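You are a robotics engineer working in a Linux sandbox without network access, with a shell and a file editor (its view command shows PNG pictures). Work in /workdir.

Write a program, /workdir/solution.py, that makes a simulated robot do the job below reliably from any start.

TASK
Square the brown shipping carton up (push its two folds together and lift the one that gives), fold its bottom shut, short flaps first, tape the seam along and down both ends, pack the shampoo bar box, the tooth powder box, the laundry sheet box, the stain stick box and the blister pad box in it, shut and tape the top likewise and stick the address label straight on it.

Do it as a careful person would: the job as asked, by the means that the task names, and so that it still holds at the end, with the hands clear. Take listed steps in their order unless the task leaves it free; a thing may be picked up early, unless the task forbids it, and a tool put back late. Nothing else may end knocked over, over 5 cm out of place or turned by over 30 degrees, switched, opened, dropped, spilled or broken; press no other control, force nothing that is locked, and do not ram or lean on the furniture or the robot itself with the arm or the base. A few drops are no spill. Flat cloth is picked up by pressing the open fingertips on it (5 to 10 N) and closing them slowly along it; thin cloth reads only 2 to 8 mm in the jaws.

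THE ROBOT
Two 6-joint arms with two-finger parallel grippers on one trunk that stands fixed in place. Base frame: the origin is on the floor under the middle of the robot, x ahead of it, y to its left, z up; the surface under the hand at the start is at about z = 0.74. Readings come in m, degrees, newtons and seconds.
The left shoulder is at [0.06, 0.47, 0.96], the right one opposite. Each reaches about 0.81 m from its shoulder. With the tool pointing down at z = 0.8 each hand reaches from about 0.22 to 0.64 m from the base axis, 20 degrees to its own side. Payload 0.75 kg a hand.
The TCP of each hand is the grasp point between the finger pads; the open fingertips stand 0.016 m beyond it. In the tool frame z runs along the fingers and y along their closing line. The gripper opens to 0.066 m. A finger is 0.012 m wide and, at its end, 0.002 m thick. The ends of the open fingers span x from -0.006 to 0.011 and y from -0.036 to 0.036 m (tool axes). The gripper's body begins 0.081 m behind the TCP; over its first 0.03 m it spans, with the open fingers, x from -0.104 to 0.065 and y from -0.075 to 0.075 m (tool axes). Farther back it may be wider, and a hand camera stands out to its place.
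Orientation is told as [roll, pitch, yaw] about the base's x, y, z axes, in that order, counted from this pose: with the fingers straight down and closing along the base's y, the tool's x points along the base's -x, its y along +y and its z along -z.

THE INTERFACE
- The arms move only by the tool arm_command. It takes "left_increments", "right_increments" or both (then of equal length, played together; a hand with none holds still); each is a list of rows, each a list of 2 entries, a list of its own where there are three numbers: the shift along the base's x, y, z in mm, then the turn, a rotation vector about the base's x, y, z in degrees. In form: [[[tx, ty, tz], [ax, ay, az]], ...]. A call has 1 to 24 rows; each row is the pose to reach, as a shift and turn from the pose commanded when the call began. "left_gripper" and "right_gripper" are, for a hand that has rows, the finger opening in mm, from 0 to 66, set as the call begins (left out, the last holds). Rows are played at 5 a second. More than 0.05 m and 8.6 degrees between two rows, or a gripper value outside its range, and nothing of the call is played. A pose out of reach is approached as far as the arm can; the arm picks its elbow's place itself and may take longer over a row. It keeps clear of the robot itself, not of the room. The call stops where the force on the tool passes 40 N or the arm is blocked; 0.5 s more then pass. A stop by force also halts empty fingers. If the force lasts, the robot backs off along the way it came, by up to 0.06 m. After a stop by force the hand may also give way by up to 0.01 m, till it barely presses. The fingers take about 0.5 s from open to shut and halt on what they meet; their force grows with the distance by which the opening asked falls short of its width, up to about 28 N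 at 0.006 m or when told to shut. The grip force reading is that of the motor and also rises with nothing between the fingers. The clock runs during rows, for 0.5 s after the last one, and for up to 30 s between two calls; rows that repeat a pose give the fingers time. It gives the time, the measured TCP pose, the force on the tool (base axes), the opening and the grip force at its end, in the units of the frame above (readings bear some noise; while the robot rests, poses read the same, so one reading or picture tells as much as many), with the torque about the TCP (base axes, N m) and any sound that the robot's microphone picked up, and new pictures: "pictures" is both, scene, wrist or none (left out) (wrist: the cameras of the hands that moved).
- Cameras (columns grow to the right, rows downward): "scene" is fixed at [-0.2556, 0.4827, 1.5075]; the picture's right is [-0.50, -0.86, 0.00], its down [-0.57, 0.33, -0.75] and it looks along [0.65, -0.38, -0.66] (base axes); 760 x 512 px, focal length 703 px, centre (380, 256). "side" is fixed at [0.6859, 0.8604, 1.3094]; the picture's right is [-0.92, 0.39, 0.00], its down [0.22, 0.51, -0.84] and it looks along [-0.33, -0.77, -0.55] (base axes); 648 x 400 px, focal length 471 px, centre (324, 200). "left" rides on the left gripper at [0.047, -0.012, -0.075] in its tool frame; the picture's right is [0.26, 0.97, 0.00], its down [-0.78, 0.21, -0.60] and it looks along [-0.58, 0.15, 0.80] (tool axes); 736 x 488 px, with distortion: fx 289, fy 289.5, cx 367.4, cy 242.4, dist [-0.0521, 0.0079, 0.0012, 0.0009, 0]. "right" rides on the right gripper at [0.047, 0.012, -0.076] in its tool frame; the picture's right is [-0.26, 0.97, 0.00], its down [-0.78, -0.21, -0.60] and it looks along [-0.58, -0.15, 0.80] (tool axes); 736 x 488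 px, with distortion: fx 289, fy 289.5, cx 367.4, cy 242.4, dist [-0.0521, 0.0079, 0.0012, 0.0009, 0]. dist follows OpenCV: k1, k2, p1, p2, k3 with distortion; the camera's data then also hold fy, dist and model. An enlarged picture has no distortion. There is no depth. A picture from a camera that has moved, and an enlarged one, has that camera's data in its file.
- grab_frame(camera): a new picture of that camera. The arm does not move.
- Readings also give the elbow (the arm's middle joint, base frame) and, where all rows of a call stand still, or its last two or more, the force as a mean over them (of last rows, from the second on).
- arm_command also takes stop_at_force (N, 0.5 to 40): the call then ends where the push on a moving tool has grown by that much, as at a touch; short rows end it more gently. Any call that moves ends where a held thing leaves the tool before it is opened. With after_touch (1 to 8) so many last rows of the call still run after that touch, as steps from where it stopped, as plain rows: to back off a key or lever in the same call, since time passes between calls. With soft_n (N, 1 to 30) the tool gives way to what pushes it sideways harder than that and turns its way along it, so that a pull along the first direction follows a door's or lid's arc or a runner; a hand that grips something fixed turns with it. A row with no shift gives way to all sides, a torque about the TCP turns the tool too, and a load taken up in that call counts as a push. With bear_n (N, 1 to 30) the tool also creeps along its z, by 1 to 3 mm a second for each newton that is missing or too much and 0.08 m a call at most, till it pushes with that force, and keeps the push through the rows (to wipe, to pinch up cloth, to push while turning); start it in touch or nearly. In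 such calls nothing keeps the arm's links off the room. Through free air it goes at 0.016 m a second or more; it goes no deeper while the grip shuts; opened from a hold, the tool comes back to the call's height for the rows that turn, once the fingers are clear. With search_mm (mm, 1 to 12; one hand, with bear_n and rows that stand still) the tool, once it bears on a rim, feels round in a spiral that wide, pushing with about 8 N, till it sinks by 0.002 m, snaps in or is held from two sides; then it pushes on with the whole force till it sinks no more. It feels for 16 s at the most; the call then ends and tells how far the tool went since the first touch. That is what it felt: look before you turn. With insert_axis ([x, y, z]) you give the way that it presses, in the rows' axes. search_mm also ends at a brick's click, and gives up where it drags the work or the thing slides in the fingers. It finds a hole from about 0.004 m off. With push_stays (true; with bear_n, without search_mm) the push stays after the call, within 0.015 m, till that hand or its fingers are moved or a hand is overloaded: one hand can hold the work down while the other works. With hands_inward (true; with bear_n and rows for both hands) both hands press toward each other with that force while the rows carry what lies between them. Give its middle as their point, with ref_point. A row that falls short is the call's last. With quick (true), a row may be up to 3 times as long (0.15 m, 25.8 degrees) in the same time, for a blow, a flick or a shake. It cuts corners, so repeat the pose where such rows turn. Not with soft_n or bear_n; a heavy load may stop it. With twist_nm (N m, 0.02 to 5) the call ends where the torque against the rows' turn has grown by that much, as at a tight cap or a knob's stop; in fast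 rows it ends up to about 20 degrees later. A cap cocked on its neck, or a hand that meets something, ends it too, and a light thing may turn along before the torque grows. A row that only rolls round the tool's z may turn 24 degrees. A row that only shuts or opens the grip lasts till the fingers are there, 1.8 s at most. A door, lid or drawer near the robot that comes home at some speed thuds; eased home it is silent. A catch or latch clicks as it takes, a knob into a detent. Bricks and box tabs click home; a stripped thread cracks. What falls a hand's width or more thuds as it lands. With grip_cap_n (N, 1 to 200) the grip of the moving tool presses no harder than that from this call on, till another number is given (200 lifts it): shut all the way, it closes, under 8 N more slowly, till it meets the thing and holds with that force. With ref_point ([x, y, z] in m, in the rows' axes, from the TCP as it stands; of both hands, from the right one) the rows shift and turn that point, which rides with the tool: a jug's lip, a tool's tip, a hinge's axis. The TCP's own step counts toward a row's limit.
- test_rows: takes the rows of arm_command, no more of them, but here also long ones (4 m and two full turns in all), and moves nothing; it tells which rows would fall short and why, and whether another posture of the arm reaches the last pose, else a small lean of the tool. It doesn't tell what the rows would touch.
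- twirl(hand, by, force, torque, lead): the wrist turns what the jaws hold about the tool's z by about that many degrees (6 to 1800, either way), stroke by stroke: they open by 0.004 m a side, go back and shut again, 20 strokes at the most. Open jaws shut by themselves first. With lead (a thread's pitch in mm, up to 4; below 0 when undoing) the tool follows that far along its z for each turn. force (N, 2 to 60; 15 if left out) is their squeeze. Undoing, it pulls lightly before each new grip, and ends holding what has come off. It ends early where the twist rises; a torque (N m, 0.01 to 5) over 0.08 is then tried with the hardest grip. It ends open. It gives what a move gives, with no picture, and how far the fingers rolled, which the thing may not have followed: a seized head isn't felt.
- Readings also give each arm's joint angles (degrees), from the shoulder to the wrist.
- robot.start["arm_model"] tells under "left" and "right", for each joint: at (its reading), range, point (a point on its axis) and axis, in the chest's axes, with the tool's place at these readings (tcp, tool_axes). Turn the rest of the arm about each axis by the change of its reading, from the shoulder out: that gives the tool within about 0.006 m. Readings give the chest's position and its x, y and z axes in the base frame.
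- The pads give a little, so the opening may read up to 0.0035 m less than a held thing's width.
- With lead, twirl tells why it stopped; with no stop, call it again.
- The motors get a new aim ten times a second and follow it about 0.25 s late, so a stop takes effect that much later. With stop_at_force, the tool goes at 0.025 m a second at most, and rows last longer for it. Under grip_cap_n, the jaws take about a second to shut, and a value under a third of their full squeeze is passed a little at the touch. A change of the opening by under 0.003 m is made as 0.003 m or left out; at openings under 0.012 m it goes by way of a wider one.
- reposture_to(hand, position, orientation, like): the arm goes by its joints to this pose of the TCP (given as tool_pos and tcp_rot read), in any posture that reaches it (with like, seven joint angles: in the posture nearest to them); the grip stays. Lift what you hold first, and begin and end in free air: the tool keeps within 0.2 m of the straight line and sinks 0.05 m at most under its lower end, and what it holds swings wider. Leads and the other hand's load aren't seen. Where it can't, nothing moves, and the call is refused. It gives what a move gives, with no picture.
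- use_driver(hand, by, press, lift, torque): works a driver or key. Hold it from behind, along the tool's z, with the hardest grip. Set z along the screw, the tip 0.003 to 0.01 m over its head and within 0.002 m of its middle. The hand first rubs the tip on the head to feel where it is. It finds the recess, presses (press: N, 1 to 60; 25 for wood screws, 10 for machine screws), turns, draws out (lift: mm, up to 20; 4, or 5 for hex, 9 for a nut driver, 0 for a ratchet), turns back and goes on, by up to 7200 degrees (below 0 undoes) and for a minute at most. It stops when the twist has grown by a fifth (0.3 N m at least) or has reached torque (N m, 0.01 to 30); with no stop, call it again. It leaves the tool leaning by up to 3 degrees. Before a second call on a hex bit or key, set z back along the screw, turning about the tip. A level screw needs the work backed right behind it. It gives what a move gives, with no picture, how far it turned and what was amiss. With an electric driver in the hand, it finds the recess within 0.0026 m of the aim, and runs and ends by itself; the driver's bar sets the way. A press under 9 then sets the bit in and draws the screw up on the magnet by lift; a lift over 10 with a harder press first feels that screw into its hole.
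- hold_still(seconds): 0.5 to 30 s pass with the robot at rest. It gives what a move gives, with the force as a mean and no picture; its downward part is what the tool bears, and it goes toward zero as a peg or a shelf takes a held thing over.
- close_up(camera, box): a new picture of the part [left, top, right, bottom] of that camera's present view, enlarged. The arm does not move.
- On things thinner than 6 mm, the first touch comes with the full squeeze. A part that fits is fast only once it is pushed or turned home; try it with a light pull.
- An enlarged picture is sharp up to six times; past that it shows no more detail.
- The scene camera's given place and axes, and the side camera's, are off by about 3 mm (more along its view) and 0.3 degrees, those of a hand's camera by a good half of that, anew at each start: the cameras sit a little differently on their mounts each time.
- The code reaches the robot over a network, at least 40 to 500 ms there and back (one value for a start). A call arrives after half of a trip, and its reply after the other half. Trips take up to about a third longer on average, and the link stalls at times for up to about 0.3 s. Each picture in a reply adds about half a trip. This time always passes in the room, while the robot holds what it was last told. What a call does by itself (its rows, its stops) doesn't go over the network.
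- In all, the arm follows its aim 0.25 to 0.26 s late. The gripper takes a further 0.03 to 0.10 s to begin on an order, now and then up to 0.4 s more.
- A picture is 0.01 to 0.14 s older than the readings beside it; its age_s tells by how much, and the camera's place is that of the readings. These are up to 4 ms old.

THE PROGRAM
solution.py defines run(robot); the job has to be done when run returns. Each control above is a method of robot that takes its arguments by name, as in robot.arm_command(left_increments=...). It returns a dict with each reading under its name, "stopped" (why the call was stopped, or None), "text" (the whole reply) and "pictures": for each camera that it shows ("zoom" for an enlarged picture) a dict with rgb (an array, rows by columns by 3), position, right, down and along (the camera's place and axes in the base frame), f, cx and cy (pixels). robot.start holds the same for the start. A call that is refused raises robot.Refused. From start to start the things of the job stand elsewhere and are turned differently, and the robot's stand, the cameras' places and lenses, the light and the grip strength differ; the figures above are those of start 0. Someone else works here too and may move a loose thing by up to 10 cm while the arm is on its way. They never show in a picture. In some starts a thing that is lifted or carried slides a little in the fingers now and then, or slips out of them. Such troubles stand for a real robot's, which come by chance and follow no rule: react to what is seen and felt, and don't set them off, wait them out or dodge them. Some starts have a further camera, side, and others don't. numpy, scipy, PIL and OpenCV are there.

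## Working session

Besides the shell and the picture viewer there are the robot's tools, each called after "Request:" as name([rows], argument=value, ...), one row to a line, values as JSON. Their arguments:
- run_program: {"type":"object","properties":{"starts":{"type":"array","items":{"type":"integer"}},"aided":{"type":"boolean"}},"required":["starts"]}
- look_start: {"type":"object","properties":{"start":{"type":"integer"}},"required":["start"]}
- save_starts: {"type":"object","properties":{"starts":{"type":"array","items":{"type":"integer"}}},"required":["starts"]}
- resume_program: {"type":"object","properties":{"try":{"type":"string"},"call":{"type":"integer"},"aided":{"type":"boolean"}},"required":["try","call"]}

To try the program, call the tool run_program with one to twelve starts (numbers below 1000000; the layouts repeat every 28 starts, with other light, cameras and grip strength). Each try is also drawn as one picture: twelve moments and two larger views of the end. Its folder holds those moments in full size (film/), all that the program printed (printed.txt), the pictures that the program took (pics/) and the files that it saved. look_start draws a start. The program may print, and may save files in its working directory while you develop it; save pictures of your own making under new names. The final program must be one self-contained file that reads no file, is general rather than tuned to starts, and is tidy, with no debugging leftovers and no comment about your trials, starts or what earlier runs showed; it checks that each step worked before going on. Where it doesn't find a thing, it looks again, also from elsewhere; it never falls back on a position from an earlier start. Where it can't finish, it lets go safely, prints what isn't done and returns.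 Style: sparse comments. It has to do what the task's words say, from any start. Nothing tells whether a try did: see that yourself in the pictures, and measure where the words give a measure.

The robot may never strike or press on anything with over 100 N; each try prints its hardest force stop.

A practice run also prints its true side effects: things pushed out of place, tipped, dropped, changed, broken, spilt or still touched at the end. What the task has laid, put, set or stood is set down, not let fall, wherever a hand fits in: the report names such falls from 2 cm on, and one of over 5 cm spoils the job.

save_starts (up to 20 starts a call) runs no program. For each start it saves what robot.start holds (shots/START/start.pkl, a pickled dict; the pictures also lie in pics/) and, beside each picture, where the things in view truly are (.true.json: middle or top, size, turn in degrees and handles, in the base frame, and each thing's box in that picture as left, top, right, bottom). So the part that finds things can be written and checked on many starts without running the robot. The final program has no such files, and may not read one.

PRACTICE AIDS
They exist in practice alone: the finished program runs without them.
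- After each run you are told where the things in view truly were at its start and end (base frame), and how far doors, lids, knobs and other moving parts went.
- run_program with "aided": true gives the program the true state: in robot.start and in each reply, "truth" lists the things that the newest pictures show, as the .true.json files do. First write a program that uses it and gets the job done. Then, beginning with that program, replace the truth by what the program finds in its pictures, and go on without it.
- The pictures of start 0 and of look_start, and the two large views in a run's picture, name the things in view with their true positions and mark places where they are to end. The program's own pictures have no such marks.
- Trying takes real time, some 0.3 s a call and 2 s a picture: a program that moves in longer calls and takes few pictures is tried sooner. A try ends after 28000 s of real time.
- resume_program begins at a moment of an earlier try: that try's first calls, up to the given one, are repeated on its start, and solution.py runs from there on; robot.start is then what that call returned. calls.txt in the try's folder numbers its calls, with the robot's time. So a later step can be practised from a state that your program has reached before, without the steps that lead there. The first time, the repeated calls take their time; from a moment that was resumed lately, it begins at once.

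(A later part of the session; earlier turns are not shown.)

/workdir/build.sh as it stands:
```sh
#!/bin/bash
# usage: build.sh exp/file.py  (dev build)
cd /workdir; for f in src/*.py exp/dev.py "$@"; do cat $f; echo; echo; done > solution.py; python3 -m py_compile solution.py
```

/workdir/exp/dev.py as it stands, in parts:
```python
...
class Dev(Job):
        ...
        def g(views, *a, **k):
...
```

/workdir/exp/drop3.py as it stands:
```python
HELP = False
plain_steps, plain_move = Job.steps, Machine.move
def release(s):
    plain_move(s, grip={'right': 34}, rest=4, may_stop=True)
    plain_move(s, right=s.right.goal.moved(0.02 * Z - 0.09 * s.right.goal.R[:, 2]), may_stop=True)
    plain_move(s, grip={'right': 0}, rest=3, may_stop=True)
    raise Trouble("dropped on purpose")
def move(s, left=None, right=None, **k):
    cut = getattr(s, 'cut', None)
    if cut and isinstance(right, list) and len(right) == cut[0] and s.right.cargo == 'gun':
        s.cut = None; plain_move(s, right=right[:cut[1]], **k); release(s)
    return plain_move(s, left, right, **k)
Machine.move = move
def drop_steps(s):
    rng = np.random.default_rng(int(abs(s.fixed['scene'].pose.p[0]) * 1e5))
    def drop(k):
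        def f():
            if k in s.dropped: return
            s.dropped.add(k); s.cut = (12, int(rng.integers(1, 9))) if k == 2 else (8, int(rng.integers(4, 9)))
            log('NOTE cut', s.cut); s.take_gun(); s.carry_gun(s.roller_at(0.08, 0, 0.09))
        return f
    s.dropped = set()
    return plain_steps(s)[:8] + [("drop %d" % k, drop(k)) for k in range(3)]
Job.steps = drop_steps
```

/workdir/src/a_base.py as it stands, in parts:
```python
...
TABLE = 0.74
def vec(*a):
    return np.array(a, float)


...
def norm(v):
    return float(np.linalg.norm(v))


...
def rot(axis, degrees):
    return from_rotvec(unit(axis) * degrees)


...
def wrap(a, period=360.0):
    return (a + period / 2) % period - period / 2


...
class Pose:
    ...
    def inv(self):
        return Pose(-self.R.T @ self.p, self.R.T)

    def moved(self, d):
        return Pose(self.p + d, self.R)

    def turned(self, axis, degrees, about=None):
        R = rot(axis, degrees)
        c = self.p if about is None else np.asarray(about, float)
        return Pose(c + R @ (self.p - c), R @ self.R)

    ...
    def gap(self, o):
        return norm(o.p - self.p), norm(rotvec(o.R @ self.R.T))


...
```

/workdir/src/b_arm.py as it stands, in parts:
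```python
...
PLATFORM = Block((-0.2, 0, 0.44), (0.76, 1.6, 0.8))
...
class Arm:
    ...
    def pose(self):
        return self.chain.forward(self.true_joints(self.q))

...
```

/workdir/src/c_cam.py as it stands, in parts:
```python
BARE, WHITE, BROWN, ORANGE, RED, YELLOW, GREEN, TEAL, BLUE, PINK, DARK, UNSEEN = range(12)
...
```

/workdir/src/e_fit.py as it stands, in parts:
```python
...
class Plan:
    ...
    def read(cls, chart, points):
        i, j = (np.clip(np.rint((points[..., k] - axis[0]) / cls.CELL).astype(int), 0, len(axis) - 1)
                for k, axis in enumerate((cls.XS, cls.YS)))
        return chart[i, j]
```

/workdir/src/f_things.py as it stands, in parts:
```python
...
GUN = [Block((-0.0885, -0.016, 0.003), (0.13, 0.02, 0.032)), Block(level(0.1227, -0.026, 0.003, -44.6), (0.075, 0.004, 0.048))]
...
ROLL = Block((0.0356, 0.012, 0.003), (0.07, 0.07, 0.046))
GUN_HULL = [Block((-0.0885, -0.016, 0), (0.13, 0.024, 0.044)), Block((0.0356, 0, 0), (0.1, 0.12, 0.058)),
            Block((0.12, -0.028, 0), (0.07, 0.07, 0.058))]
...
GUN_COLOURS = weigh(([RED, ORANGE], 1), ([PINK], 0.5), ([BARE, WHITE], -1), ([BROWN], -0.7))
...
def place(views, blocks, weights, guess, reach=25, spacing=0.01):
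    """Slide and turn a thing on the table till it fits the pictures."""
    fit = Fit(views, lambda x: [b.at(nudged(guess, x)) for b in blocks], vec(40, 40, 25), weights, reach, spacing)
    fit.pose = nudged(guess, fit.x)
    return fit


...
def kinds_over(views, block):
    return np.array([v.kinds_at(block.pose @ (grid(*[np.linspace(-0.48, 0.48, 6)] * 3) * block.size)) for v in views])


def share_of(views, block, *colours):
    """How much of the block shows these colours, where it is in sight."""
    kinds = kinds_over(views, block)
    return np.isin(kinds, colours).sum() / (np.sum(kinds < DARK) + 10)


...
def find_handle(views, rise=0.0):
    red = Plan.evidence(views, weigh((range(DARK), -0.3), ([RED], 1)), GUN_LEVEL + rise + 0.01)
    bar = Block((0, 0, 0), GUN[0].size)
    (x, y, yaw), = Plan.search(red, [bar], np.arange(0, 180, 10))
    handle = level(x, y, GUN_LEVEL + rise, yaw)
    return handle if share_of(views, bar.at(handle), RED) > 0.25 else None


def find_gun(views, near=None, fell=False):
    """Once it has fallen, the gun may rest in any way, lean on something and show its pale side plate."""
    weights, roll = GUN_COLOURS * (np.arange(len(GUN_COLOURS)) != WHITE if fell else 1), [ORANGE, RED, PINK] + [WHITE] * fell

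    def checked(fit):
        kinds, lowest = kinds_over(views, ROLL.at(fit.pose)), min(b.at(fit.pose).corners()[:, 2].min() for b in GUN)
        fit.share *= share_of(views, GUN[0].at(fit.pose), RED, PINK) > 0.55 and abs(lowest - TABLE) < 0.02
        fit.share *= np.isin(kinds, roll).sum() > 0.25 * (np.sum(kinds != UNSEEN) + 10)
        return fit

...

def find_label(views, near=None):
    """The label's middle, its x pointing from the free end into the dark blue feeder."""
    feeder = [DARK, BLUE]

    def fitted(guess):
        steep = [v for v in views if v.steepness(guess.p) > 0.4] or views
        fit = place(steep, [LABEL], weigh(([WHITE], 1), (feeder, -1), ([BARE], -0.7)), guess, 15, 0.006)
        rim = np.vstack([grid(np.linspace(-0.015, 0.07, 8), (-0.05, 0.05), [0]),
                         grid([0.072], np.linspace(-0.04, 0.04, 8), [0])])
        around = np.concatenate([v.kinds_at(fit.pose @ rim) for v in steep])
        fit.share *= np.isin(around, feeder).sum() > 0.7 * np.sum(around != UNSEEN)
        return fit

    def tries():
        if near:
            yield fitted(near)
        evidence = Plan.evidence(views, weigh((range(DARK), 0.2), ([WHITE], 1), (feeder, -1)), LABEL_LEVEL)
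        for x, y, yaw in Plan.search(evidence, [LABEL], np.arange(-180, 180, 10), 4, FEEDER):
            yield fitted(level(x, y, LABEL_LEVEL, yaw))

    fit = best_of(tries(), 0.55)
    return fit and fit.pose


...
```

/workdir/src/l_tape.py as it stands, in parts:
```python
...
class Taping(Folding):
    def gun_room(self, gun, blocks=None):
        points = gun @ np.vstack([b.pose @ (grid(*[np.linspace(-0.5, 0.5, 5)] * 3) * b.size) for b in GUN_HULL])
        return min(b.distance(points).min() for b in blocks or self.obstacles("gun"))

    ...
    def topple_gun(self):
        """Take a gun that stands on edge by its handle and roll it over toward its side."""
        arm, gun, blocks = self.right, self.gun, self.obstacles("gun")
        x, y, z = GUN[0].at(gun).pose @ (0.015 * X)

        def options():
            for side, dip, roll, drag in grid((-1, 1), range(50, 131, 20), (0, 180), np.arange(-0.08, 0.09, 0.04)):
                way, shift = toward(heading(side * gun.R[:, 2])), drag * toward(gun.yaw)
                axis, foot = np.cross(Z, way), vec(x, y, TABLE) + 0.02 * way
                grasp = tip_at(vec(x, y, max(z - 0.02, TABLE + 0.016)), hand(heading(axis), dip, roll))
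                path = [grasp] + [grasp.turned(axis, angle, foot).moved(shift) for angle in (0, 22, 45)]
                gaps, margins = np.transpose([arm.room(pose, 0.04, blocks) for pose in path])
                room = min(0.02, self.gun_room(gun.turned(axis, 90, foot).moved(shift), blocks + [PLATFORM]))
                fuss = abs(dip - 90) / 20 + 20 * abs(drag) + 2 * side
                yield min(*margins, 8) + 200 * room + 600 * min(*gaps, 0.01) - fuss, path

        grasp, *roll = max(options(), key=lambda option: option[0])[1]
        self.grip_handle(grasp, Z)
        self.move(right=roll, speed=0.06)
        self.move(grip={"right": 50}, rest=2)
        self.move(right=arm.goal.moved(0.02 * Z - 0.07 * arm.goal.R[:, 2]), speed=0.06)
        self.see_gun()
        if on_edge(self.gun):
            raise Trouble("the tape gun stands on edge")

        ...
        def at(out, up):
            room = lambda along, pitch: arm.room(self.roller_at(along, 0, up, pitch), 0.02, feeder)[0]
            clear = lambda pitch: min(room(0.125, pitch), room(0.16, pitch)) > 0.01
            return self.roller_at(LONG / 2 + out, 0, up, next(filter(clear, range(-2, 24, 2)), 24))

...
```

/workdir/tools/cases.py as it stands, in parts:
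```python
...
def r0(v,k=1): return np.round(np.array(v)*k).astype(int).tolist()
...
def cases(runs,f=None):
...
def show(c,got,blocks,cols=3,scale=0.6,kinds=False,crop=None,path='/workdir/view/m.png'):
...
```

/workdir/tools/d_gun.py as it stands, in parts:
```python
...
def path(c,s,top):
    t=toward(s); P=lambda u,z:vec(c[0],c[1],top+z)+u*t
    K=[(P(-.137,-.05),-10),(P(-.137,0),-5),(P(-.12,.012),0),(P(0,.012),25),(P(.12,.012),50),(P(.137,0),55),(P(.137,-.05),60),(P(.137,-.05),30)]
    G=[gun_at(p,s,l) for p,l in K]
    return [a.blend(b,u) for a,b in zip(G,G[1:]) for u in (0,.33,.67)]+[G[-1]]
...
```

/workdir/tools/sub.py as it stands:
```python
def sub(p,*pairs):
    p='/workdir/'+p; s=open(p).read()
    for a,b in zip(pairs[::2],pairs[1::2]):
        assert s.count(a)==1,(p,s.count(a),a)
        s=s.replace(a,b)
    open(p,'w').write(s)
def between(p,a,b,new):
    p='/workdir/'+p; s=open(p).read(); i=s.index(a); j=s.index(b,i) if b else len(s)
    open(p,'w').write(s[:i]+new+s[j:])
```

View /workdir/runs/080_start47/film.png

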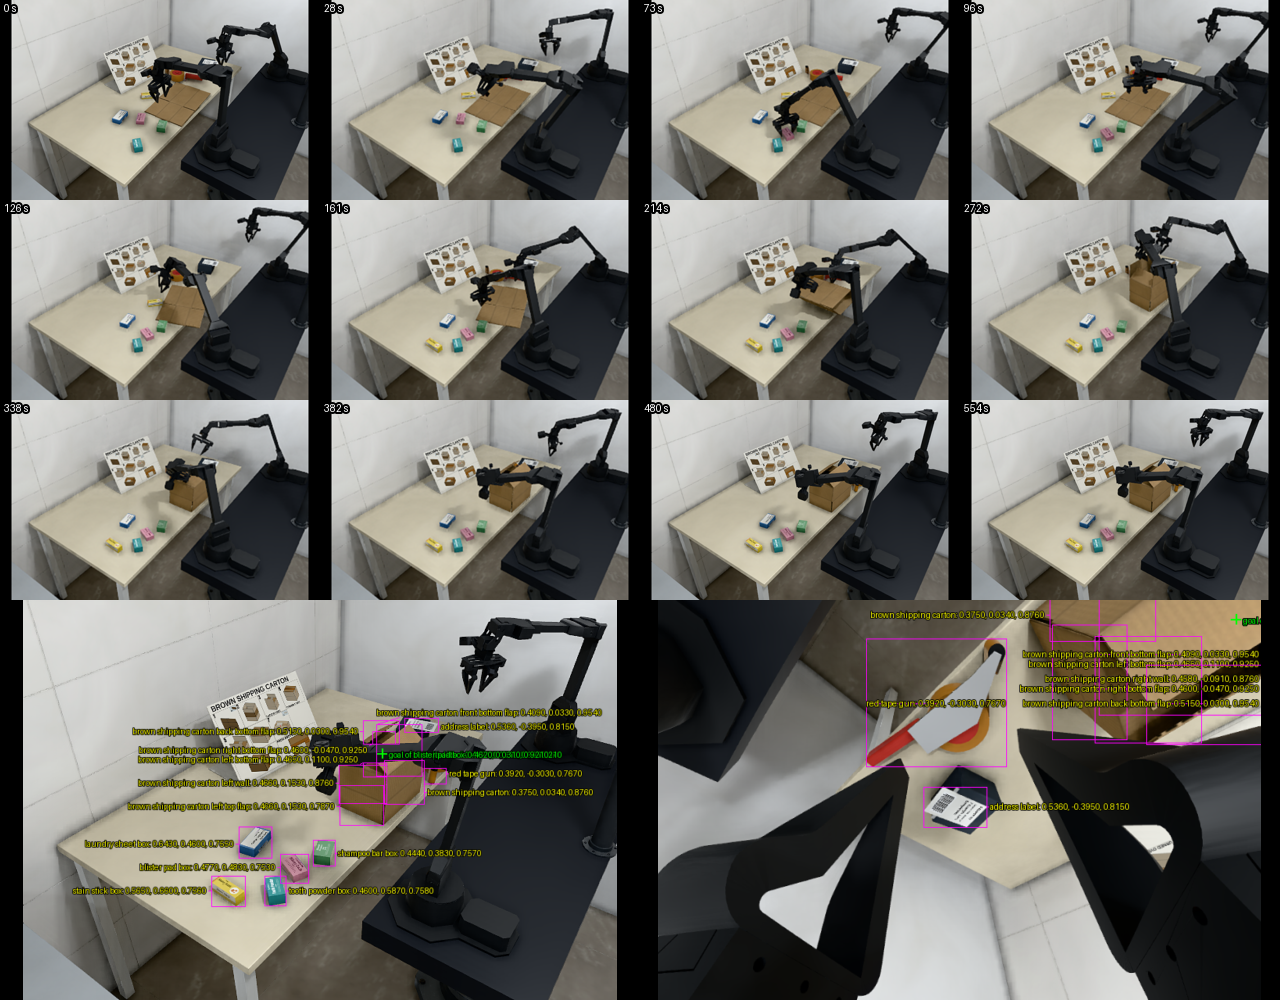

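```bash
cd /workdir; cat > /tmp/t7.py <<'EOF'
exec(open('tools/cases.py').read().split('if __name__')[0])
plain=best_of
def best_of(fits,*a):
    fits=list(fits); best_of.fits=fits; return plain(fits,*a)
cs=list(cases([80],'find_gun'))
for c in cs[4:8]:
    V=c['views'](); w=c['want']; W=Pose(w.p,rot(Z,w.yaw)@rot(X,180)); h=find_handle(V)
    wts=GUN_COLOURS*(np.arange(12)!=WHITE)
    f=place(V,GUN,wts,W)
    print(c['tag'],len(V),'handle',h and (r0(h.p,1000),round(h.yaw)),'true fit',r0(f.pose.p-w.p,1000),'%.2f'%f.share,f.support,'h %.2f'%share_of(V,GUN[0].at(f.pose),RED,PINK),np.bincount(kinds_over(V,GUN[0].at(f.pose)).ravel(),minlength=12).tolist(),np.bincount(kinds_over(V,ROLL.at(f.pose)).ravel(),minlength=12).tolist())
c=cs[4]; w=c['want']; show(c,Pose(w.p,rot(Z,w.yaw)@rot(X,180)),lambda p:[b.at(p) for b in GUN[:3]],cols=6,kinds=True,crop=0.2)
EOF
python /tmp/t7.py
```

```text
080/47#6 s8 3 handle ([352, -404, 769], 80) true fit [1, -1, 0] 0.60 54 h 0.46 [23, 230, 19, 10, 221, 0, 0, 0, 0, 30, 79, 36] [6, 237, 3, 26, 19, 0, 0, 0, 0, 1, 186, 170]
080/47#7 s8 3 handle ([356, -404, 769], 80) true fit [2, -2, 0] 0.67 70 h 0.48 [30, 241, 14, 10, 256, 0, 0, 0, 0, 24, 73, 0] [4, 192, 1, 44, 43, 0, 0, 0, 0, 0, 187, 177]
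080/47#8 s8 3 handle ([352, -376, 769], 80) true fit [2, -2, 0] 0.64 79 h 0.47 [32, 243, 18, 7, 220, 0, 0, 0, 0, 54, 74, 0] [6, 225, 7, 30, 16, 0, 0, 0, 0, 6, 184, 174]
080/47#10 s8 3 handle ([348, -388, 769], 80) true fit [1, -2, 0] 0.69 68 h 0.50 [27, 228, 15, 13, 261, 0, 0, 0, 0, 28, 76, 0] [5, 221, 6, 30, 7, 0, 0, 0, 0, 8, 186, 185]
```

View /workdir/view/m.png

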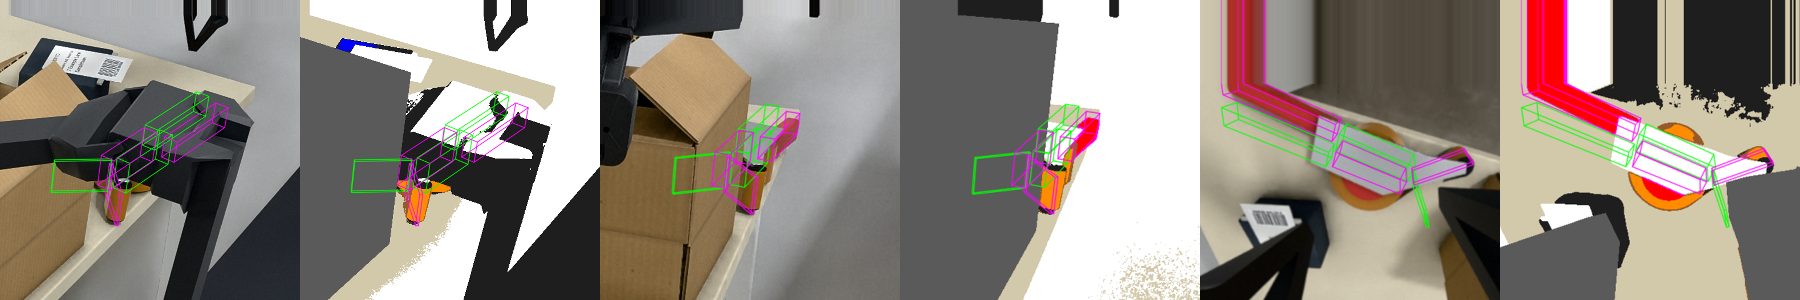

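```bash
cd /workdir; cat > /tmp/ed.py <<'EOF'
exec(open('/workdir/tools/sub.py').read())
sub('src/f_things.py','''        fit.share *= share_of(views, GUN[0].at(fit.pose), RED, PINK) > 0.55 and abs(lowest - TABLE) < 0.02
        fit.share *= np.isin(kinds, roll).sum() > 0.25 * (np.sum(kinds != UNSEEN) + 10)
''','''        red = max(share_of(some, GUN[0].at(fit.pose), RED, PINK) for some in [views] + [[v] for v in views] * fell)
        fit.share *= red > 0.55 and np.isin(kinds, roll).sum() > 0.25 * np.sum(kinds != UNSEEN) + 2 and abs(lowest - TABLE) < 0.02
''')
between('src/l_tape.py','''                gaps, margins = np.transpose([arm.room(pose, 0.04, blocks) for pose in path])''','''        grasp, *roll = max''','''                gaps, margins = np.transpose([arm.room(grasp, 0.066, blocks + [GUN_HULL[1].at(gun)]),
                                              *(arm.room(pose, 0.05, blocks) for pose in path[1:])])
                lying = gun.turned(axis, 90, foot).moved(shift)
                room = min(0.02, self.gun_room(lying, blocks + [PLATFORM]), (self.edge.inv() @ lying.p)[0] - 0.04)
                fuss = abs(dip - 90) / 20 + 20 * abs(drag) + 2 * side
                yield min(*margins, 8) + 200 * room + 400 * min(*gaps, 0.015) - fuss, path

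''')
sub('src/l_tape.py','x, y, z = GUN[0].at(gun).pose @ (0.015 * X)','x, y, z = GUN[0].at(gun).pose @ vec(0.005, 0, 0.004)')
EOF
python /tmp/ed.py; python tools/wrap.py
cat > /tmp/t5.py <<'EOF'
exec(open('tools/cases.py').read().split('if __name__')[0])
runs=[int(a) for a in sys.argv[2:]]; part=int(sys.argv[1]); n=bad=0; last=None
for i,c in enumerate(cases(runs,'find_gun')):
    if len(c['a'])>1 and c['a'][1] and i%2==part:
        V=c['views'](); g=find_gun(V,*c['a']); t=c['truth'].get('red tape gun'); w=c['want']; n+=1
        if not g or norm(g.p-w.p)>0.012 or abs(wrap(g.yaw-w.yaw))>6: bad+=1; print(c['tag'],g and (r0(g.p,1000),round(g.yaw),np.round(g.R[2],1)),'true',r0(w.p,1000),round(w.yaw),t.get('tilt'))
print(n,bad)
EOF
python /tmp/t5.py 0 79 80 > /tmp/o0 & python /tmp/t5.py 1 79 80 > /tmp/o1; wait; sort /tmp/o0 /tmp/o1 | cut -c1-140
```

```text
f_things.py 120 130 fit.share *= red > 0.55 and np.isin(kinds, roll).sum() > 0.25 * np.sum(kinds != UNSEEN) + 2 and abs(lowest - TABLE) < 0.02
079/37#36 s10 ([520, -102, 788], -112, array([ 0.4, -0.9,  0. ])) true [518, -100, 801] -105 90
079/47#56 s8 ([541, -296, 771], 13, array([ 0.1, -0.5, -0.8])) true [532, -277, 789] 15 90
079/52#60 s10 None true [320, -174, 786] -13 90
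079/52#61 s10 None true [320, -174, 786] -13 90
080/47#14 s8 None true [387, -300, 767] 82 175
53 2
54 3
```

```bash
cd /workdir; cat > /tmp/ed.py <<'EOF'
exec(open('/workdir/tools/sub.py').read())
sub('src/f_things.py','''        fit.share *= red > 0.55 and np.isin(kinds, roll).sum() > 0.25 * np.sum(kinds != UNSEEN) + 2 and abs(lowest - TABLE) < 0.02
''','''        rolled = np.isin(kinds, roll).sum() / (np.sum(kinds != UNSEEN) + 10)
        fit.share *= red > 0.55 and rolled > 0.25 and abs(lowest - TABLE) < 0.02
''')
EOF
python /tmp/ed.py; python tools/wrap.py
cat > /tmp/t8.py <<'EOF'
exec(open('tools/cases.py').read().split('if __name__')[0])
src=open('old/src_075/f_things.py').read(); i=src.index('def find_gun'); j=src.index('def find_label')
new=find_gun; exec(src[i:j]); old=find_gun
part=int(sys.argv[1]); n=0; lo=[]
for i,c in enumerate(cases([73,74,75],'find_gun')):
    if not(len(c['a'])>1 and c['a'][1]) and i%2==part:
        V=c['views'](); a=c['a'][:1]; g,o=new(V,*a),old(V,*a); n+=1
        if bool(g)!=bool(o) or g and g.gap(o)[0]>0.003: print(c['tag'],g and r0(g.p,1000),o and r0(o.p,1000))
        if g: k=kinds_over(V,ROLL.at(g)); lo.append((round(np.isin(k,[ORANGE,RED,PINK]).sum()/(np.sum(k!=UNSEEN)+10),2),c['tag']))
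print(n,sorted(lo)[:6])
EOF
time (python /tmp/t8.py 0 > /tmp/o0 & python /tmp/t8.py 1 > /tmp/o1; wait); cat /tmp/o0 /tmp/o1 | cut -c1-260
```

```text
90 [(np.float64(0.41), '073/179066#71 s21'), (np.float64(0.62), '073/937190#79 s23'), (np.float64(0.63), '074/73932#1 s1'), (np.float64(0.67), '073/179066#30 s8'), (np.float64(0.71), '075/556407#96 s21'), (np.float64(0.72), '073/82264#72 s21')]
90 [(np.float64(0.46), '073/179066#79 s23'), (np.float64(0.51), '073/179066#37 s10'), (np.float64(0.54), '073/827694#78 s21'), (np.float64(0.59), '074/89367#1 s1'), (np.float64(0.6), '073/827694#37 s8'), (np.float64(0.66), '075/612805#44 s8')]
real	3m17.863s
user	6m21.133s
sys	0m3.214s
```

```bash
cd /workdir; cp -r src old/src_081; timeout 300 python tools/mock.py 3 19 2>&1 | tail -4 | cut -c1-200; ./build.sh exp/drop3.py
```

```text
(no output)
```

Request:
run_program(starts=[47,37,52,45,41,42,28,33,36,39], aided=true)

```text
start 47: the program ran to its end; ended at 604 s after 393 calls; force stops 4, the hardest at 50 N; side effects: none; picture: runs/081_start47/film.png
truly, at the start (base frame, m): brown shipping carton middle [0.498, 0.195, 0.742], turned -87.0 degrees; shampoo bar box middle [0.444, 0.383, 0.757], turned -67.0 degrees; brown shipping carton inside top [0.453, 0.193, 0.828], turned -87.0 degrees; tooth powder box middle [0.46, 0.587, 0.758], turned -41.0 degrees; laundry sheet box middle [0.705, 0.459, 0.755], turned 101.0 degrees; stain stick box middle [0.706, 0.176, 0.756], turned -135.0 degrees; blister pad box middle [0.592, 0.396, 0.753], turned -60.0 degrees; address label middle [0.536, -0.395, 0.815], turned -77.0 degrees; brown shipping carton left bottom flap middle [0.406, 0.226, 0.749], turned to 0.0 degrees (shut 90.0, open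 0.0); brown shipping carton back bottom flap middle [0.412, 0.021, 0.752], turned to 0.0 degrees (shut 90.0, open 0.0); brown shipping carton left wall middle [0.496, 0.23, 0.749], turned to 2.0 degrees (shut 90.0, open 0.0); brown shipping carton front bottom flap middle [0.404, 0.19, 0.742], turned to 0.0 degrees (shut 90.0, open 0.0); brown shipping carton left top flap middle [0.586, 0.234, 0.749], turned to 0.0 degrees (shut 90.0, open 0.0); brown shipping carton back wall middle [0.506, 0.025, 0.752], turned to 178.0 degrees (shut 90.0, open 0.0); brown shipping carton front top flap middle [0.591, 0.2, 0.742], turned to 0.0 degrees (shut 90.0, open 0.0); brown shipping carton back top flap middle [0.6, 0.03, 0.752], turned to 0.0 degrees (shut 90.0, open 0.0)
truly, at the end (base frame, m): brown shipping carton middle [0.361, 0.029, 0.876], turned -90.0 degrees; shampoo bar box middle [0.444, 0.383, 0.757], turned -67.0 degrees; brown shipping carton inside top [0.448, 0.029, 0.921], turned -90.0 degrees; tooth powder box middle [0.46, 0.587, 0.758], turned -41.0 degrees; laundry sheet box middle [0.643, 0.461, 0.755], turned 102.0 degrees; stain stick box middle [0.559, 0.659, 0.756], turned 177.0 degrees; blister pad box middle [0.514, 0.479, 0.753], turned -179.0 degrees; address label middle [0.536, -0.395, 0.815], turned -77.0 degrees; brown shipping carton left bottom flap middle [0.448, 0.108, 0.925], turned to 87.5 degrees (shut 90.0, open 0.0); brown shipping carton left wall middle [0.448, 0.151, 0.876], turned to 89.9 degrees (shut 90.0, open 0.0); brown shipping carton front bottom flap middle [0.395, 0.029, 0.954], turned to 52.3 degrees (shut 90.0, open 0.0); brown shipping carton right wall middle [0.448, -0.093, 0.876], turned to 89.9 degrees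 (shut 90.0, open 0.0); label feeder middle [0.562, -0.389, 0.777], turned -77.0 degrees; brown shipping carton right bottom flap middle [0.448, -0.049, 0.925], turned to 87.5 degrees (shut 90.0, open 0.0); brown shipping carton back bottom flap middle [0.501, 0.029, 0.954], turned to 52.3 degrees (shut 90.0, open 0.0); red tape gun middle [0.546, -0.291, 0.769], turned 23.0 degrees
truly, parts that move: brown shipping carton left bottom flap turns from 90 (shut) to 0 (open) degrees: 0 at the start, 0 to 103.1 on the way, 87.5 at the end; brown shipping carton back bottom flap turns from 90 (shut) to 0 (open) degrees: 0 at the start, -9.2 to 90.3 on the way, 52.3 at the end; brown shipping carton left wall turns from 90 (shut) to 0 (open) degrees: 2 at the start, 2 to 135 on the way, 89.9 at the end; brown shipping carton front bottom flap turns from 90 (shut) to 0 (open) degrees: 0 at the start, -5.1 to 90.3 on the way, 52.3 at the end; brown shipping carton left top flap turns from 90 (shut) to 0 (open) degrees: 0 at the start, 0 to 0.4 on the way, 0.4 at the end; brown shipping carton back wall turns from 90 (shut) to 0 (open) degrees: 178 at the start, 45 to 178 on the way, 90.1 at the end; brown shipping carton front top flap turns from 90 (shut) to 0 (open) degrees: 0 at the start, 0 to 4.5 on the way, 0.9 at the end; brown shipping carton back top flap turns from 90 (shut) to 0 (open) degrees: 0 at the start, -1.8 to 4.3 on the way, 1.2 at the end
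Gave up: the arms were stopped: stopped in row 3 (right hand): the force on the tool passed its limit at 46 N (the readings are from after the stop); the commanded pose is now the measured one. Not done: drop 1; drop 2

start 37: the program ran to its end; ended at 650 s after 414 calls; force stops 0; side effects: none; picture: runs/081_start37/film.png
truly, at the start (base frame, m): brown shipping carton middle [0.447, 0.091, 0.742], turned -94.0 degrees; shampoo bar box middle [0.374, 0.376, 0.757], turned -178.0 degrees; brown shipping carton inside top [0.402, 0.095, 0.828], turned -94.0 degrees; tooth powder box middle [0.51, 0.356, 0.758], turned -23.0 degrees; laundry sheet box middle [0.598, 0.466, 0.755], turned 5.0 degrees; stain stick box middle [0.545, 0.561, 0.756], turned -170.0 degrees; blister pad box middle [0.732, 0.308, 0.753], turned -6.0 degrees; address label middle [0.538, -0.456, 0.815], turned -97.0 degrees; brown shipping carton back bottom flap middle [0.34, -0.071, 0.752], turned to 0.0 degrees (shut 90.0, open 0.0); brown shipping carton front bottom flap middle [0.353, 0.098, 0.742], turned to 0.0 degrees (shut 90.0, open 0.0); brown shipping carton back wall middle [0.434, -0.078, 0.752], turned to 178.0 degrees (shut 90.0, open 0.0); brown shipping carton left bottom flap middle [0.36, 0.133, 0.749], turned to 0.0 degrees (shut 90.0, open 0.0); brown shipping carton left wall middle [0.449, 0.126, 0.749], turned to 2.0 degrees (shut 90.0, open 0.0); brown shipping carton back top flap middle [0.527, -0.085, 0.752], turned to 0.0 degrees (shut 90.0, open 0.0); brown shipping carton front top flap middle [0.54, 0.084, 0.742], turned to 0.0 degrees (shut 90.0, open 0.0); brown shipping carton left top flap middle [0.539, 0.119, 0.749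], turned to 0.0 degrees (shut 90.0, open 0.0)
truly, at the end (base frame, m): brown shipping carton middle [0.319, 0.029, 0.876], turned -83.0 degrees; shampoo bar box middle [0.374, 0.376, 0.757], turned -178.0 degrees; brown shipping carton inside top [0.406, 0.039, 0.921], turned -83.0 degrees; tooth powder box middle [0.51, 0.356, 0.758], turned -23.0 degrees; laundry sheet box middle [0.598, 0.466, 0.755], turned 5.0 degrees; stain stick box middle [0.545, 0.561, 0.756], turned -170.0 degrees; blister pad box middle [0.444, 0.622, 0.753], turned 46.0 degrees; address label middle [0.538, -0.456, 0.815], turned -97.0 degrees; brown shipping carton right bottom flap middle [0.415, -0.039, 0.925], turned to 87.5 degrees (shut 90.0, open 0.0); brown shipping carton right wall middle [0.42, -0.082, 0.876], turned to 89.9 degrees (shut 90.0, open 0.0); brown shipping carton left bottom flap middle [0.397, 0.117, 0.925], turned to 87.5 degrees (shut 90.0, open 0.0); brown shipping carton back bottom flap middle [0.458, 0.045, 0.954], turned to 52.2 degrees (shut 90.0, open 0.0); brown shipping carton left wall middle [0.392, 0.16, 0.876], turned to 89.9 degrees (shut 90.0, open 0.0); brown shipping carton front bottom flap middle [0.353, 0.033, 0.954], turned to 52.2 degrees (shut 90.0, open 0.0); brown shipping carton back wall middle [0.492, 0.049, 0.876], turned to 90.1 degrees (shut 90.0, open 0.0); brown shipping carton right top flap middle [0.42, -0.082, 0.787], turned to -0.0 degrees (shut 90.0, open 0.0)
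truly, parts that move: brown shipping carton back bottom flap turns from 90 (shut) to 0 (open) degrees: 0 at the start, -9.1 to 90.3 on the way, 52.2 at the end; brown shipping carton front bottom flap turns from 90 (shut) to 0 (open) degrees: 0 at the start, -4.7 to 90.3 on the way, 52.2 at the end; brown shipping carton back wall turns from 90 (shut) to 0 (open) degrees: 178 at the start, 45 to 178 on the way, 90.1 at the end; brown shipping carton left bottom flap turns from 90 (shut) to 0 (open) degrees: 0 at the start, 0 to 102.8 on the way, 87.5 at the end; brown shipping carton left wall turns from 90 (shut) to 0 (open) degrees: 2 at the start, 2 to 135 on the way, 89.9 at the end; brown shipping carton back top flap turns from 90 (shut) to 0 (open) degrees: 0 at the start, -1.7 to 0.8 on the way, 0.2 at the end; brown shipping carton front top flap turns from 90 (shut) to 0 (open) degrees: 0 at the start, 0 to 3.9 on the way, 1.3 at the end; brown shipping carton left top flap turns from 90 (shut) to 0 (open) degrees: 0 at the start, 0 to 0 on the way, 0 at the end
Gave up: something is in the right hand's way. Not done: drop 2

start 52: the program ran to its end; ended at 575 s after 391 calls; force stops 1, the hardest at 40 N; side effects: none; picture: runs/081_start52/film.png
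truly, at the start (base frame, m): brown shipping carton middle [0.403, 0.055, 0.742], turned -90.0 degrees; shampoo bar box middle [0.269, 0.313, 0.757], turned 33.0 degrees; brown shipping carton inside top [0.358, 0.055, 0.828], turned -90.0 degrees; tooth powder box middle [0.503, 0.239, 0.758], turned 34.0 degrees; laundry sheet box middle [0.577, 0.371, 0.755], turned -21.0 degrees; stain stick box middle [0.44, 0.406, 0.756], turned 2.0 degrees; blister pad box middle [0.603, -0.06, 0.753], turned 166.0 degrees; address label middle [0.513, -0.48, 0.815], turned -90.0 degrees; brown shipping carton back bottom flap middle [0.309, -0.115, 0.752], turned to 0.0 degrees (shut 90.0, open 0.0); brown shipping carton back wall middle [0.403, -0.115, 0.752], turned to 178.0 degrees (shut 90.0, open 0.0); brown shipping carton front bottom flap middle [0.309, 0.055, 0.742], turned to 0.0 degrees (shut 90.0, open 0.0); brown shipping carton left bottom flap middle [0.313, 0.09, 0.749], turned to 0.0 degrees (shut 90.0, open 0.0); brown shipping carton left wall middle [0.403, 0.09, 0.749], turned to 2.0 degrees (shut 90.0, open 0.0); brown shipping carton back top flap middle [0.497, -0.115, 0.752], turned to 0.0 degrees (shut 90.0, open 0.0); brown shipping carton left top flap middle [0.493, 0.09, 0.749], turned to 0.0 degrees (shut 90.0, open 0.0); brown shipping carton front top flap middle [0.497, 0.055, 0.742], turned to 0.0 degrees (shut 90.0, open 0.0)
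truly, at the end (base frame, m): brown shipping carton middle [0.299, 0.022, 0.876], turned -74.0 degrees; shampoo bar box middle [0.269, 0.313, 0.757], turned 33.0 degrees; brown shipping carton inside top [0.382, 0.046, 0.921], turned -74.0 degrees; tooth powder box middle [0.475, 0.518, 0.758], turned 31.0 degrees; laundry sheet box middle [0.577, 0.371, 0.755], turned -21.0 degrees; stain stick box middle [0.44, 0.406, 0.756], turned 2.0 degrees; blister pad box middle [0.437, 0.296, 0.753], turned 155.0 degrees; address label middle [0.513, -0.48, 0.815], turned -90.0 degrees; brown shipping carton right bottom flap middle [0.405, -0.03, 0.925], turned to 87.7 degrees (shut 90.0, open 0.0); brown shipping carton right wall middle [0.417, -0.072, 0.876], turned to 89.6 degrees (shut 90.0, open 0.0); brown shipping carton front bottom flap middle [0.332, 0.031, 0.954], turned to 51.8 degrees (shut 90.0, open 0.0); brown shipping carton left bottom flap middle [0.361, 0.121, 0.925], turned to 87.7 degrees (shut 90.0, open 0.0); brown shipping carton back bottom flap middle [0.433, 0.06, 0.954], turned to 52.3 degrees (shut 90.0, open 0.0); brown shipping carton left wall middle [0.349, 0.163, 0.876], turned to 89.6 degrees (shut 90.0, open 0.0); brown shipping carton back wall middle [0.466, 0.069, 0.876], turned to 90.4 degrees (shut 90.0, open 0.0); brown shipping carton right top flap middle [0.416, -0.071, 0.787], turned to 1.4 degrees (shut 90.0, open 0.0)
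truly, parts that move: brown shipping carton back bottom flap turns from 90 (shut) to 0 (open) degrees: 0 at the start, -9.1 to 90.3 on the way, 52.3 at the end; brown shipping carton back wall turns from 90 (shut) to 0 (open) degrees: 178 at the start, 45 to 178 on the way, 90.4 at the end; brown shipping carton front bottom flap turns from 90 (shut) to 0 (open) degrees: 0 at the start, -5.7 to 90.3 on the way, 51.8 at the end; brown shipping carton left bottom flap turns from 90 (shut) to 0 (open) degrees: 0 at the start, 0 to 101.7 on the way, 87.7 at the end; brown shipping carton left wall turns from 90 (shut) to 0 (open) degrees: 2 at the start, 2 to 135 on the way, 89.6 at the end; brown shipping carton back top flap turns from 90 (shut) to 0 (open) degrees: 0 at the start, -0.3 to 6 on the way, 6 at the end; brown shipping carton left top flap turns from 90 (shut) to 0 (open) degrees: 0 at the start, 0 to 0 on the way, 0 at the end; brown shipping carton front top flap turns from 90 (shut) to 0 (open) degrees: 0 at the start, -4.3 to 2.2 on the way, -4.3 at the end
Gave up: something is in the right hand's way. Not done: drop 1; drop 2

start 45: the program ran to its end; ended at 639 s after 431 calls; force stops 0; side effects: none; picture: runs/081_start45/film.png
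truly, at the start (base frame, m): brown shipping carton middle [0.293, 0.069, 0.742], turned -90.0 degrees; shampoo bar box middle [0.388, 0.483, 0.757], turned 154.0 degrees; brown shipping carton inside top [0.249, 0.069, 0.828], turned -90.0 degrees; tooth powder box middle [0.26, 0.483, 0.758], turned -83.0 degrees; laundry sheet box middle [0.318, 0.314, 0.755], turned -169.0 degrees; stain stick box middle [0.579, 0.354, 0.756], turned -153.0 degrees; blister pad box middle [0.564, 0.072, 0.753], turned -122.0 degrees; address label middle [0.527, -0.458, 0.815], turned -69.0 degrees; brown shipping carton back top flap middle [0.386, -0.102, 0.752], turned to 0.0 degrees (shut 90.0, open 0.0); brown shipping carton back wall middle [0.292, -0.101, 0.752], turned to 178.0 degrees (shut 90.0, open 0.0); brown shipping carton front top flap middle [0.387, 0.068, 0.742], turned to 0.0 degrees (shut 90.0, open 0.0); brown shipping carton left top flap middle [0.383, 0.103, 0.749], turned to 0.0 degrees (shut 90.0, open 0.0); brown shipping carton back bottom flap middle [0.198, -0.1, 0.752], turned to 0.0 degrees (shut 90.0, open 0.0); brown shipping carton left wall middle [0.293, 0.104, 0.749], turned to 2.0 degrees (shut 90.0, open 0.0); brown shipping carton front bottom flap middle [0.199, 0.07, 0.742], turned to 0.0 degrees (shut 90.0, open 0.0); brown shipping carton left bottom flap middle [0.203, 0.105, 0.749], turned to 0.0 degrees (shut 90.0, open 0.0)
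truly, at the end (base frame, m): brown shipping carton middle [0.337, 0.134, 0.876], turned -73.0 degrees; shampoo bar box middle [0.388, 0.483, 0.757], turned 154.0 degrees; brown shipping carton inside top [0.42, 0.158, 0.921], turned -73.0 degrees; tooth powder box middle [0.26, 0.483, 0.758], turned -83.0 degrees; laundry sheet box middle [0.317, 0.318, 0.755], turned -173.0 degrees; stain stick box middle [0.579, 0.354, 0.756], turned -153.0 degrees; blister pad box middle [0.461, 0.585, 0.753], turned -165.0 degrees; address label middle [0.527, -0.458, 0.815], turned -69.0 degrees; brown shipping carton right bottom flap middle [0.443, 0.083, 0.925], turned to 87.4 degrees (shut 90.0, open 0.0); brown shipping carton right wall middle [0.455, 0.041, 0.876], turned to 89.8 degrees (shut 90.0, open 0.0); brown shipping carton left bottom flap middle [0.398, 0.234, 0.925], turned to 87.6 degrees (shut 90.0, open 0.0); brown shipping carton front bottom flap middle [0.37, 0.143, 0.954], turned to 52.3 degrees (shut 90.0, open 0.0); brown shipping carton left wall middle [0.386, 0.275, 0.876], turned to 89.8 degrees (shut 90.0, open 0.0); brown shipping carton back bottom flap middle [0.472, 0.173, 0.955], turned to 49.8 degrees (shut 90.0, open 0.0); red tape gun middle [0.433, -0.121, 0.769], turned -86.0 degrees; brown shipping carton right top flap middle [0.454, 0.042, 0.787], turned to 1.5 degrees (shut 90.0, open 0.0)
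truly, parts that move: brown shipping carton back top flap turns from 90 (shut) to 0 (open) degrees: 0 at the start, -0.7 to 7.8 on the way, 0.8 at the end; brown shipping carton back wall turns from 90 (shut) to 0 (open) degrees: 178 at the start, 45 to 178 on the way, 90.2 at the end; brown shipping carton front top flap turns from 90 (shut) to 0 (open) degrees: 0 at the start, -5.2 to 3.2 on the way, 1.3 at the end; brown shipping carton left top flap turns from 90 (shut) to 0 (open) degrees: 0 at the start, 0 to 0.8 on the way, 0.8 at the end; brown shipping carton back bottom flap turns from 90 (shut) to 0 (open) degrees: 0 at the start, -9.7 to 90.3 on the way, 49.8 at the end; brown shipping carton left wall turns from 90 (shut) to 0 (open) degrees: 2 at the start, 2 to 135 on the way, 89.8 at the end; brown shipping carton front bottom flap turns from 90 (shut) to 0 (open) degrees: 0 at the start, -3.6 to 90.3 on the way, 52.3 at the end; brown shipping carton left bottom flap turns from 90 (shut) to 0 (open) degrees: 0 at the start, 0 to 105.8 on the way, 87.6 at the end
Gave up: the tape gun has been moved. Not done: drop 2

start 41: the program ran to its end; ended at 669 s after 450 calls; force stops 0; side effects: none; picture: runs/081_start41/film.png
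truly, at the start (base frame, m): brown shipping carton middle [0.395, -0.134, 0.742], turned -59.0 degrees; shampoo bar box middle [0.316, 0.051, 0.757], turned 86.0 degrees; brown shipping carton inside top [0.357, -0.157, 0.828], turned -59.0 degrees; tooth powder box middle [0.428, 0.084, 0.758], turned 149.0 degrees; laundry sheet box middle [0.46, 0.381, 0.755], turned 138.0 degrees; stain stick box middle [0.525, 0.169, 0.756], turned -19.0 degrees; blister pad box middle [0.658, -0.157, 0.753], turned -106.0 degrees; address label middle [0.679, -0.551, 0.815], turned -89.0 degrees; brown shipping carton left top flap middle [0.453, -0.057, 0.749], turned to 0.0 degrees (shut 90.0, open 0.0); brown shipping carton left wall middle [0.376, -0.104, 0.749], turned to 2.0 degrees (shut 90.0, open 0.0); brown shipping carton front top flap middle [0.475, -0.085, 0.742], turned to 0.0 degrees (shut 90.0, open 0.0); brown shipping carton front bottom flap middle [0.315, -0.183, 0.742], turned to 0.0 degrees (shut 90.0, open 0.0); brown shipping carton left bottom flap middle [0.3, -0.151, 0.749], turned to 0.0 degrees (shut 90.0, open 0.0); brown shipping carton back bottom flap middle [0.403, -0.328, 0.752], turned to 0.0 degrees (shut 90.0, open 0.0); brown shipping carton back wall middle [0.483, -0.279, 0.752], turned to 178.0 degrees (shut 90.0, open 0.0); brown shipping carton right bottom flap middle [0.425, -0.356, 0.745], turned to -0.0 degrees (shut 90.0, open 0.0)
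truly, at the end (base frame, m): brown shipping carton middle [0.298, 0.005, 0.876], turned -86.0 degrees; shampoo bar box middle [0.558, 0.44, 0.757], turned -29.0 degrees; brown shipping carton inside top [0.385, 0.011, 0.921], turned -86.0 degrees; tooth powder box middle [0.558, 0.276, 0.758], turned 158.0 degrees; laundry sheet box middle [0.46, 0.381, 0.755], turned 138.0 degrees; stain stick box middle [0.418, 0.3, 0.756], turned -27.0 degrees; blister pad box middle [0.336, 0.442, 0.753], turned -137.0 degrees; address label middle [0.679, -0.551, 0.815], turned -89.0 degrees; red tape gun middle [0.449, -0.549, 0.769], turned 11.0 degrees; brown shipping carton left bottom flap middle [0.379, 0.09, 0.925], turned to 87.5 degrees (shut 90.0, open 0.0); brown shipping carton left wall middle [0.376, 0.133, 0.876], turned to 89.9 degrees (shut 90.0, open 0.0); brown shipping carton front bottom flap middle [0.332, 0.007, 0.954], turned to 52.1 degrees (shut 90.0, open 0.0); brown shipping carton back bottom flap middle [0.438, 0.015, 0.954], turned to 52.1 degrees (shut 90.0, open 0.0); brown shipping carton left top flap middle [0.376, 0.133, 0.787], turned to 0.2 degrees (shut 90.0, open 0.0); label feeder middle [0.705, -0.55, 0.777], turned -89.0 degrees; brown shipping carton back wall middle [0.472, 0.017, 0.876], turned to 90.1 degrees (shut 90.0, open 0.0)
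truly, parts that move: brown shipping carton left top flap turns from 90 (shut) to 0 (open) degrees: 0 at the start, 0 to 0.3 on the way, 0.2 at the end; brown shipping carton left wall turns from 90 (shut) to 0 (open) degrees: 2 at the start, 2 to 135 on the way, 89.9 at the end; brown shipping carton front top flap turns from 90 (shut) to 0 (open) degrees: 0 at the start, -1.3 to 6 on the way, -1.3 at the end; brown shipping carton front bottom flap turns from 90 (shut) to 0 (open) degrees: 0 at the start, -3 to 90.3 on the way, 52.1 at the end; brown shipping carton left bottom flap turns from 90 (shut) to 0 (open) degrees: 0 at the start, 0 to 107.5 on the way, 87.5 at the end; brown shipping carton back bottom flap turns from 90 (shut) to 0 (open) degrees: 0 at the start, -9.5 to 90.3 on the way, 52.1 at the end; brown shipping carton back wall turns from 90 (shut) to 0 (open) degrees: 178 at the start, 45 to 178 on the way, 90.1 at the end; brown shipping carton right bottom flap turns from 90 (shut) to 0 (open) degrees: -0 at the start, -0 to 105.1 on the way, 87.5 at the end

start 42: the program ran to its end; ended at 632 s after 473 calls; force stops 0; side effects: none; picture: runs/081_start42/film.png
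truly, at the start (base frame, m): brown shipping carton middle [0.371, 0.06, 0.742], turned -94.0 degrees; shampoo bar box middle [0.429, 0.24, 0.757], turned 29.0 degrees; brown shipping carton inside top [0.326, 0.063, 0.828], turned -94.0 degrees; tooth powder box middle [0.243, 0.387, 0.758], turned -123.0 degrees; laundry sheet box middle [0.6, 0.073, 0.755], turned -116.0 degrees; stain stick box middle [0.423, 0.42, 0.756], turned 128.0 degrees; blister pad box middle [0.577, 0.256, 0.753], turned 100.0 degrees; address label middle [0.499, -0.502, 0.815], turned -112.0 degrees; brown shipping carton back wall middle [0.36, -0.109, 0.752], turned to 178.0 degrees (shut 90.0, open 0.0); brown shipping carton back bottom flap middle [0.266, -0.103, 0.752], turned to 0.0 degrees (shut 90.0, open 0.0); brown shipping carton back top flap middle [0.453, -0.115, 0.752], turned to 0.0 degrees (shut 90.0, open 0.0); brown shipping carton left wall middle [0.373, 0.096, 0.749], turned to 2.0 degrees (shut 90.0, open 0.0); brown shipping carton front bottom flap middle [0.277, 0.066, 0.742], turned to 0.0 degrees (shut 90.0, open 0.0); brown shipping carton left bottom flap middle [0.283, 0.101, 0.749], turned to 0.0 degrees (shut 90.0, open 0.0); brown shipping carton front top flap middle [0.464, 0.055, 0.742], turned to 0.0 degrees (shut 90.0, open 0.0); brown shipping carton left top flap middle [0.463, 0.09, 0.749], turned to 0.0 degrees (shut 90.0, open 0.0)
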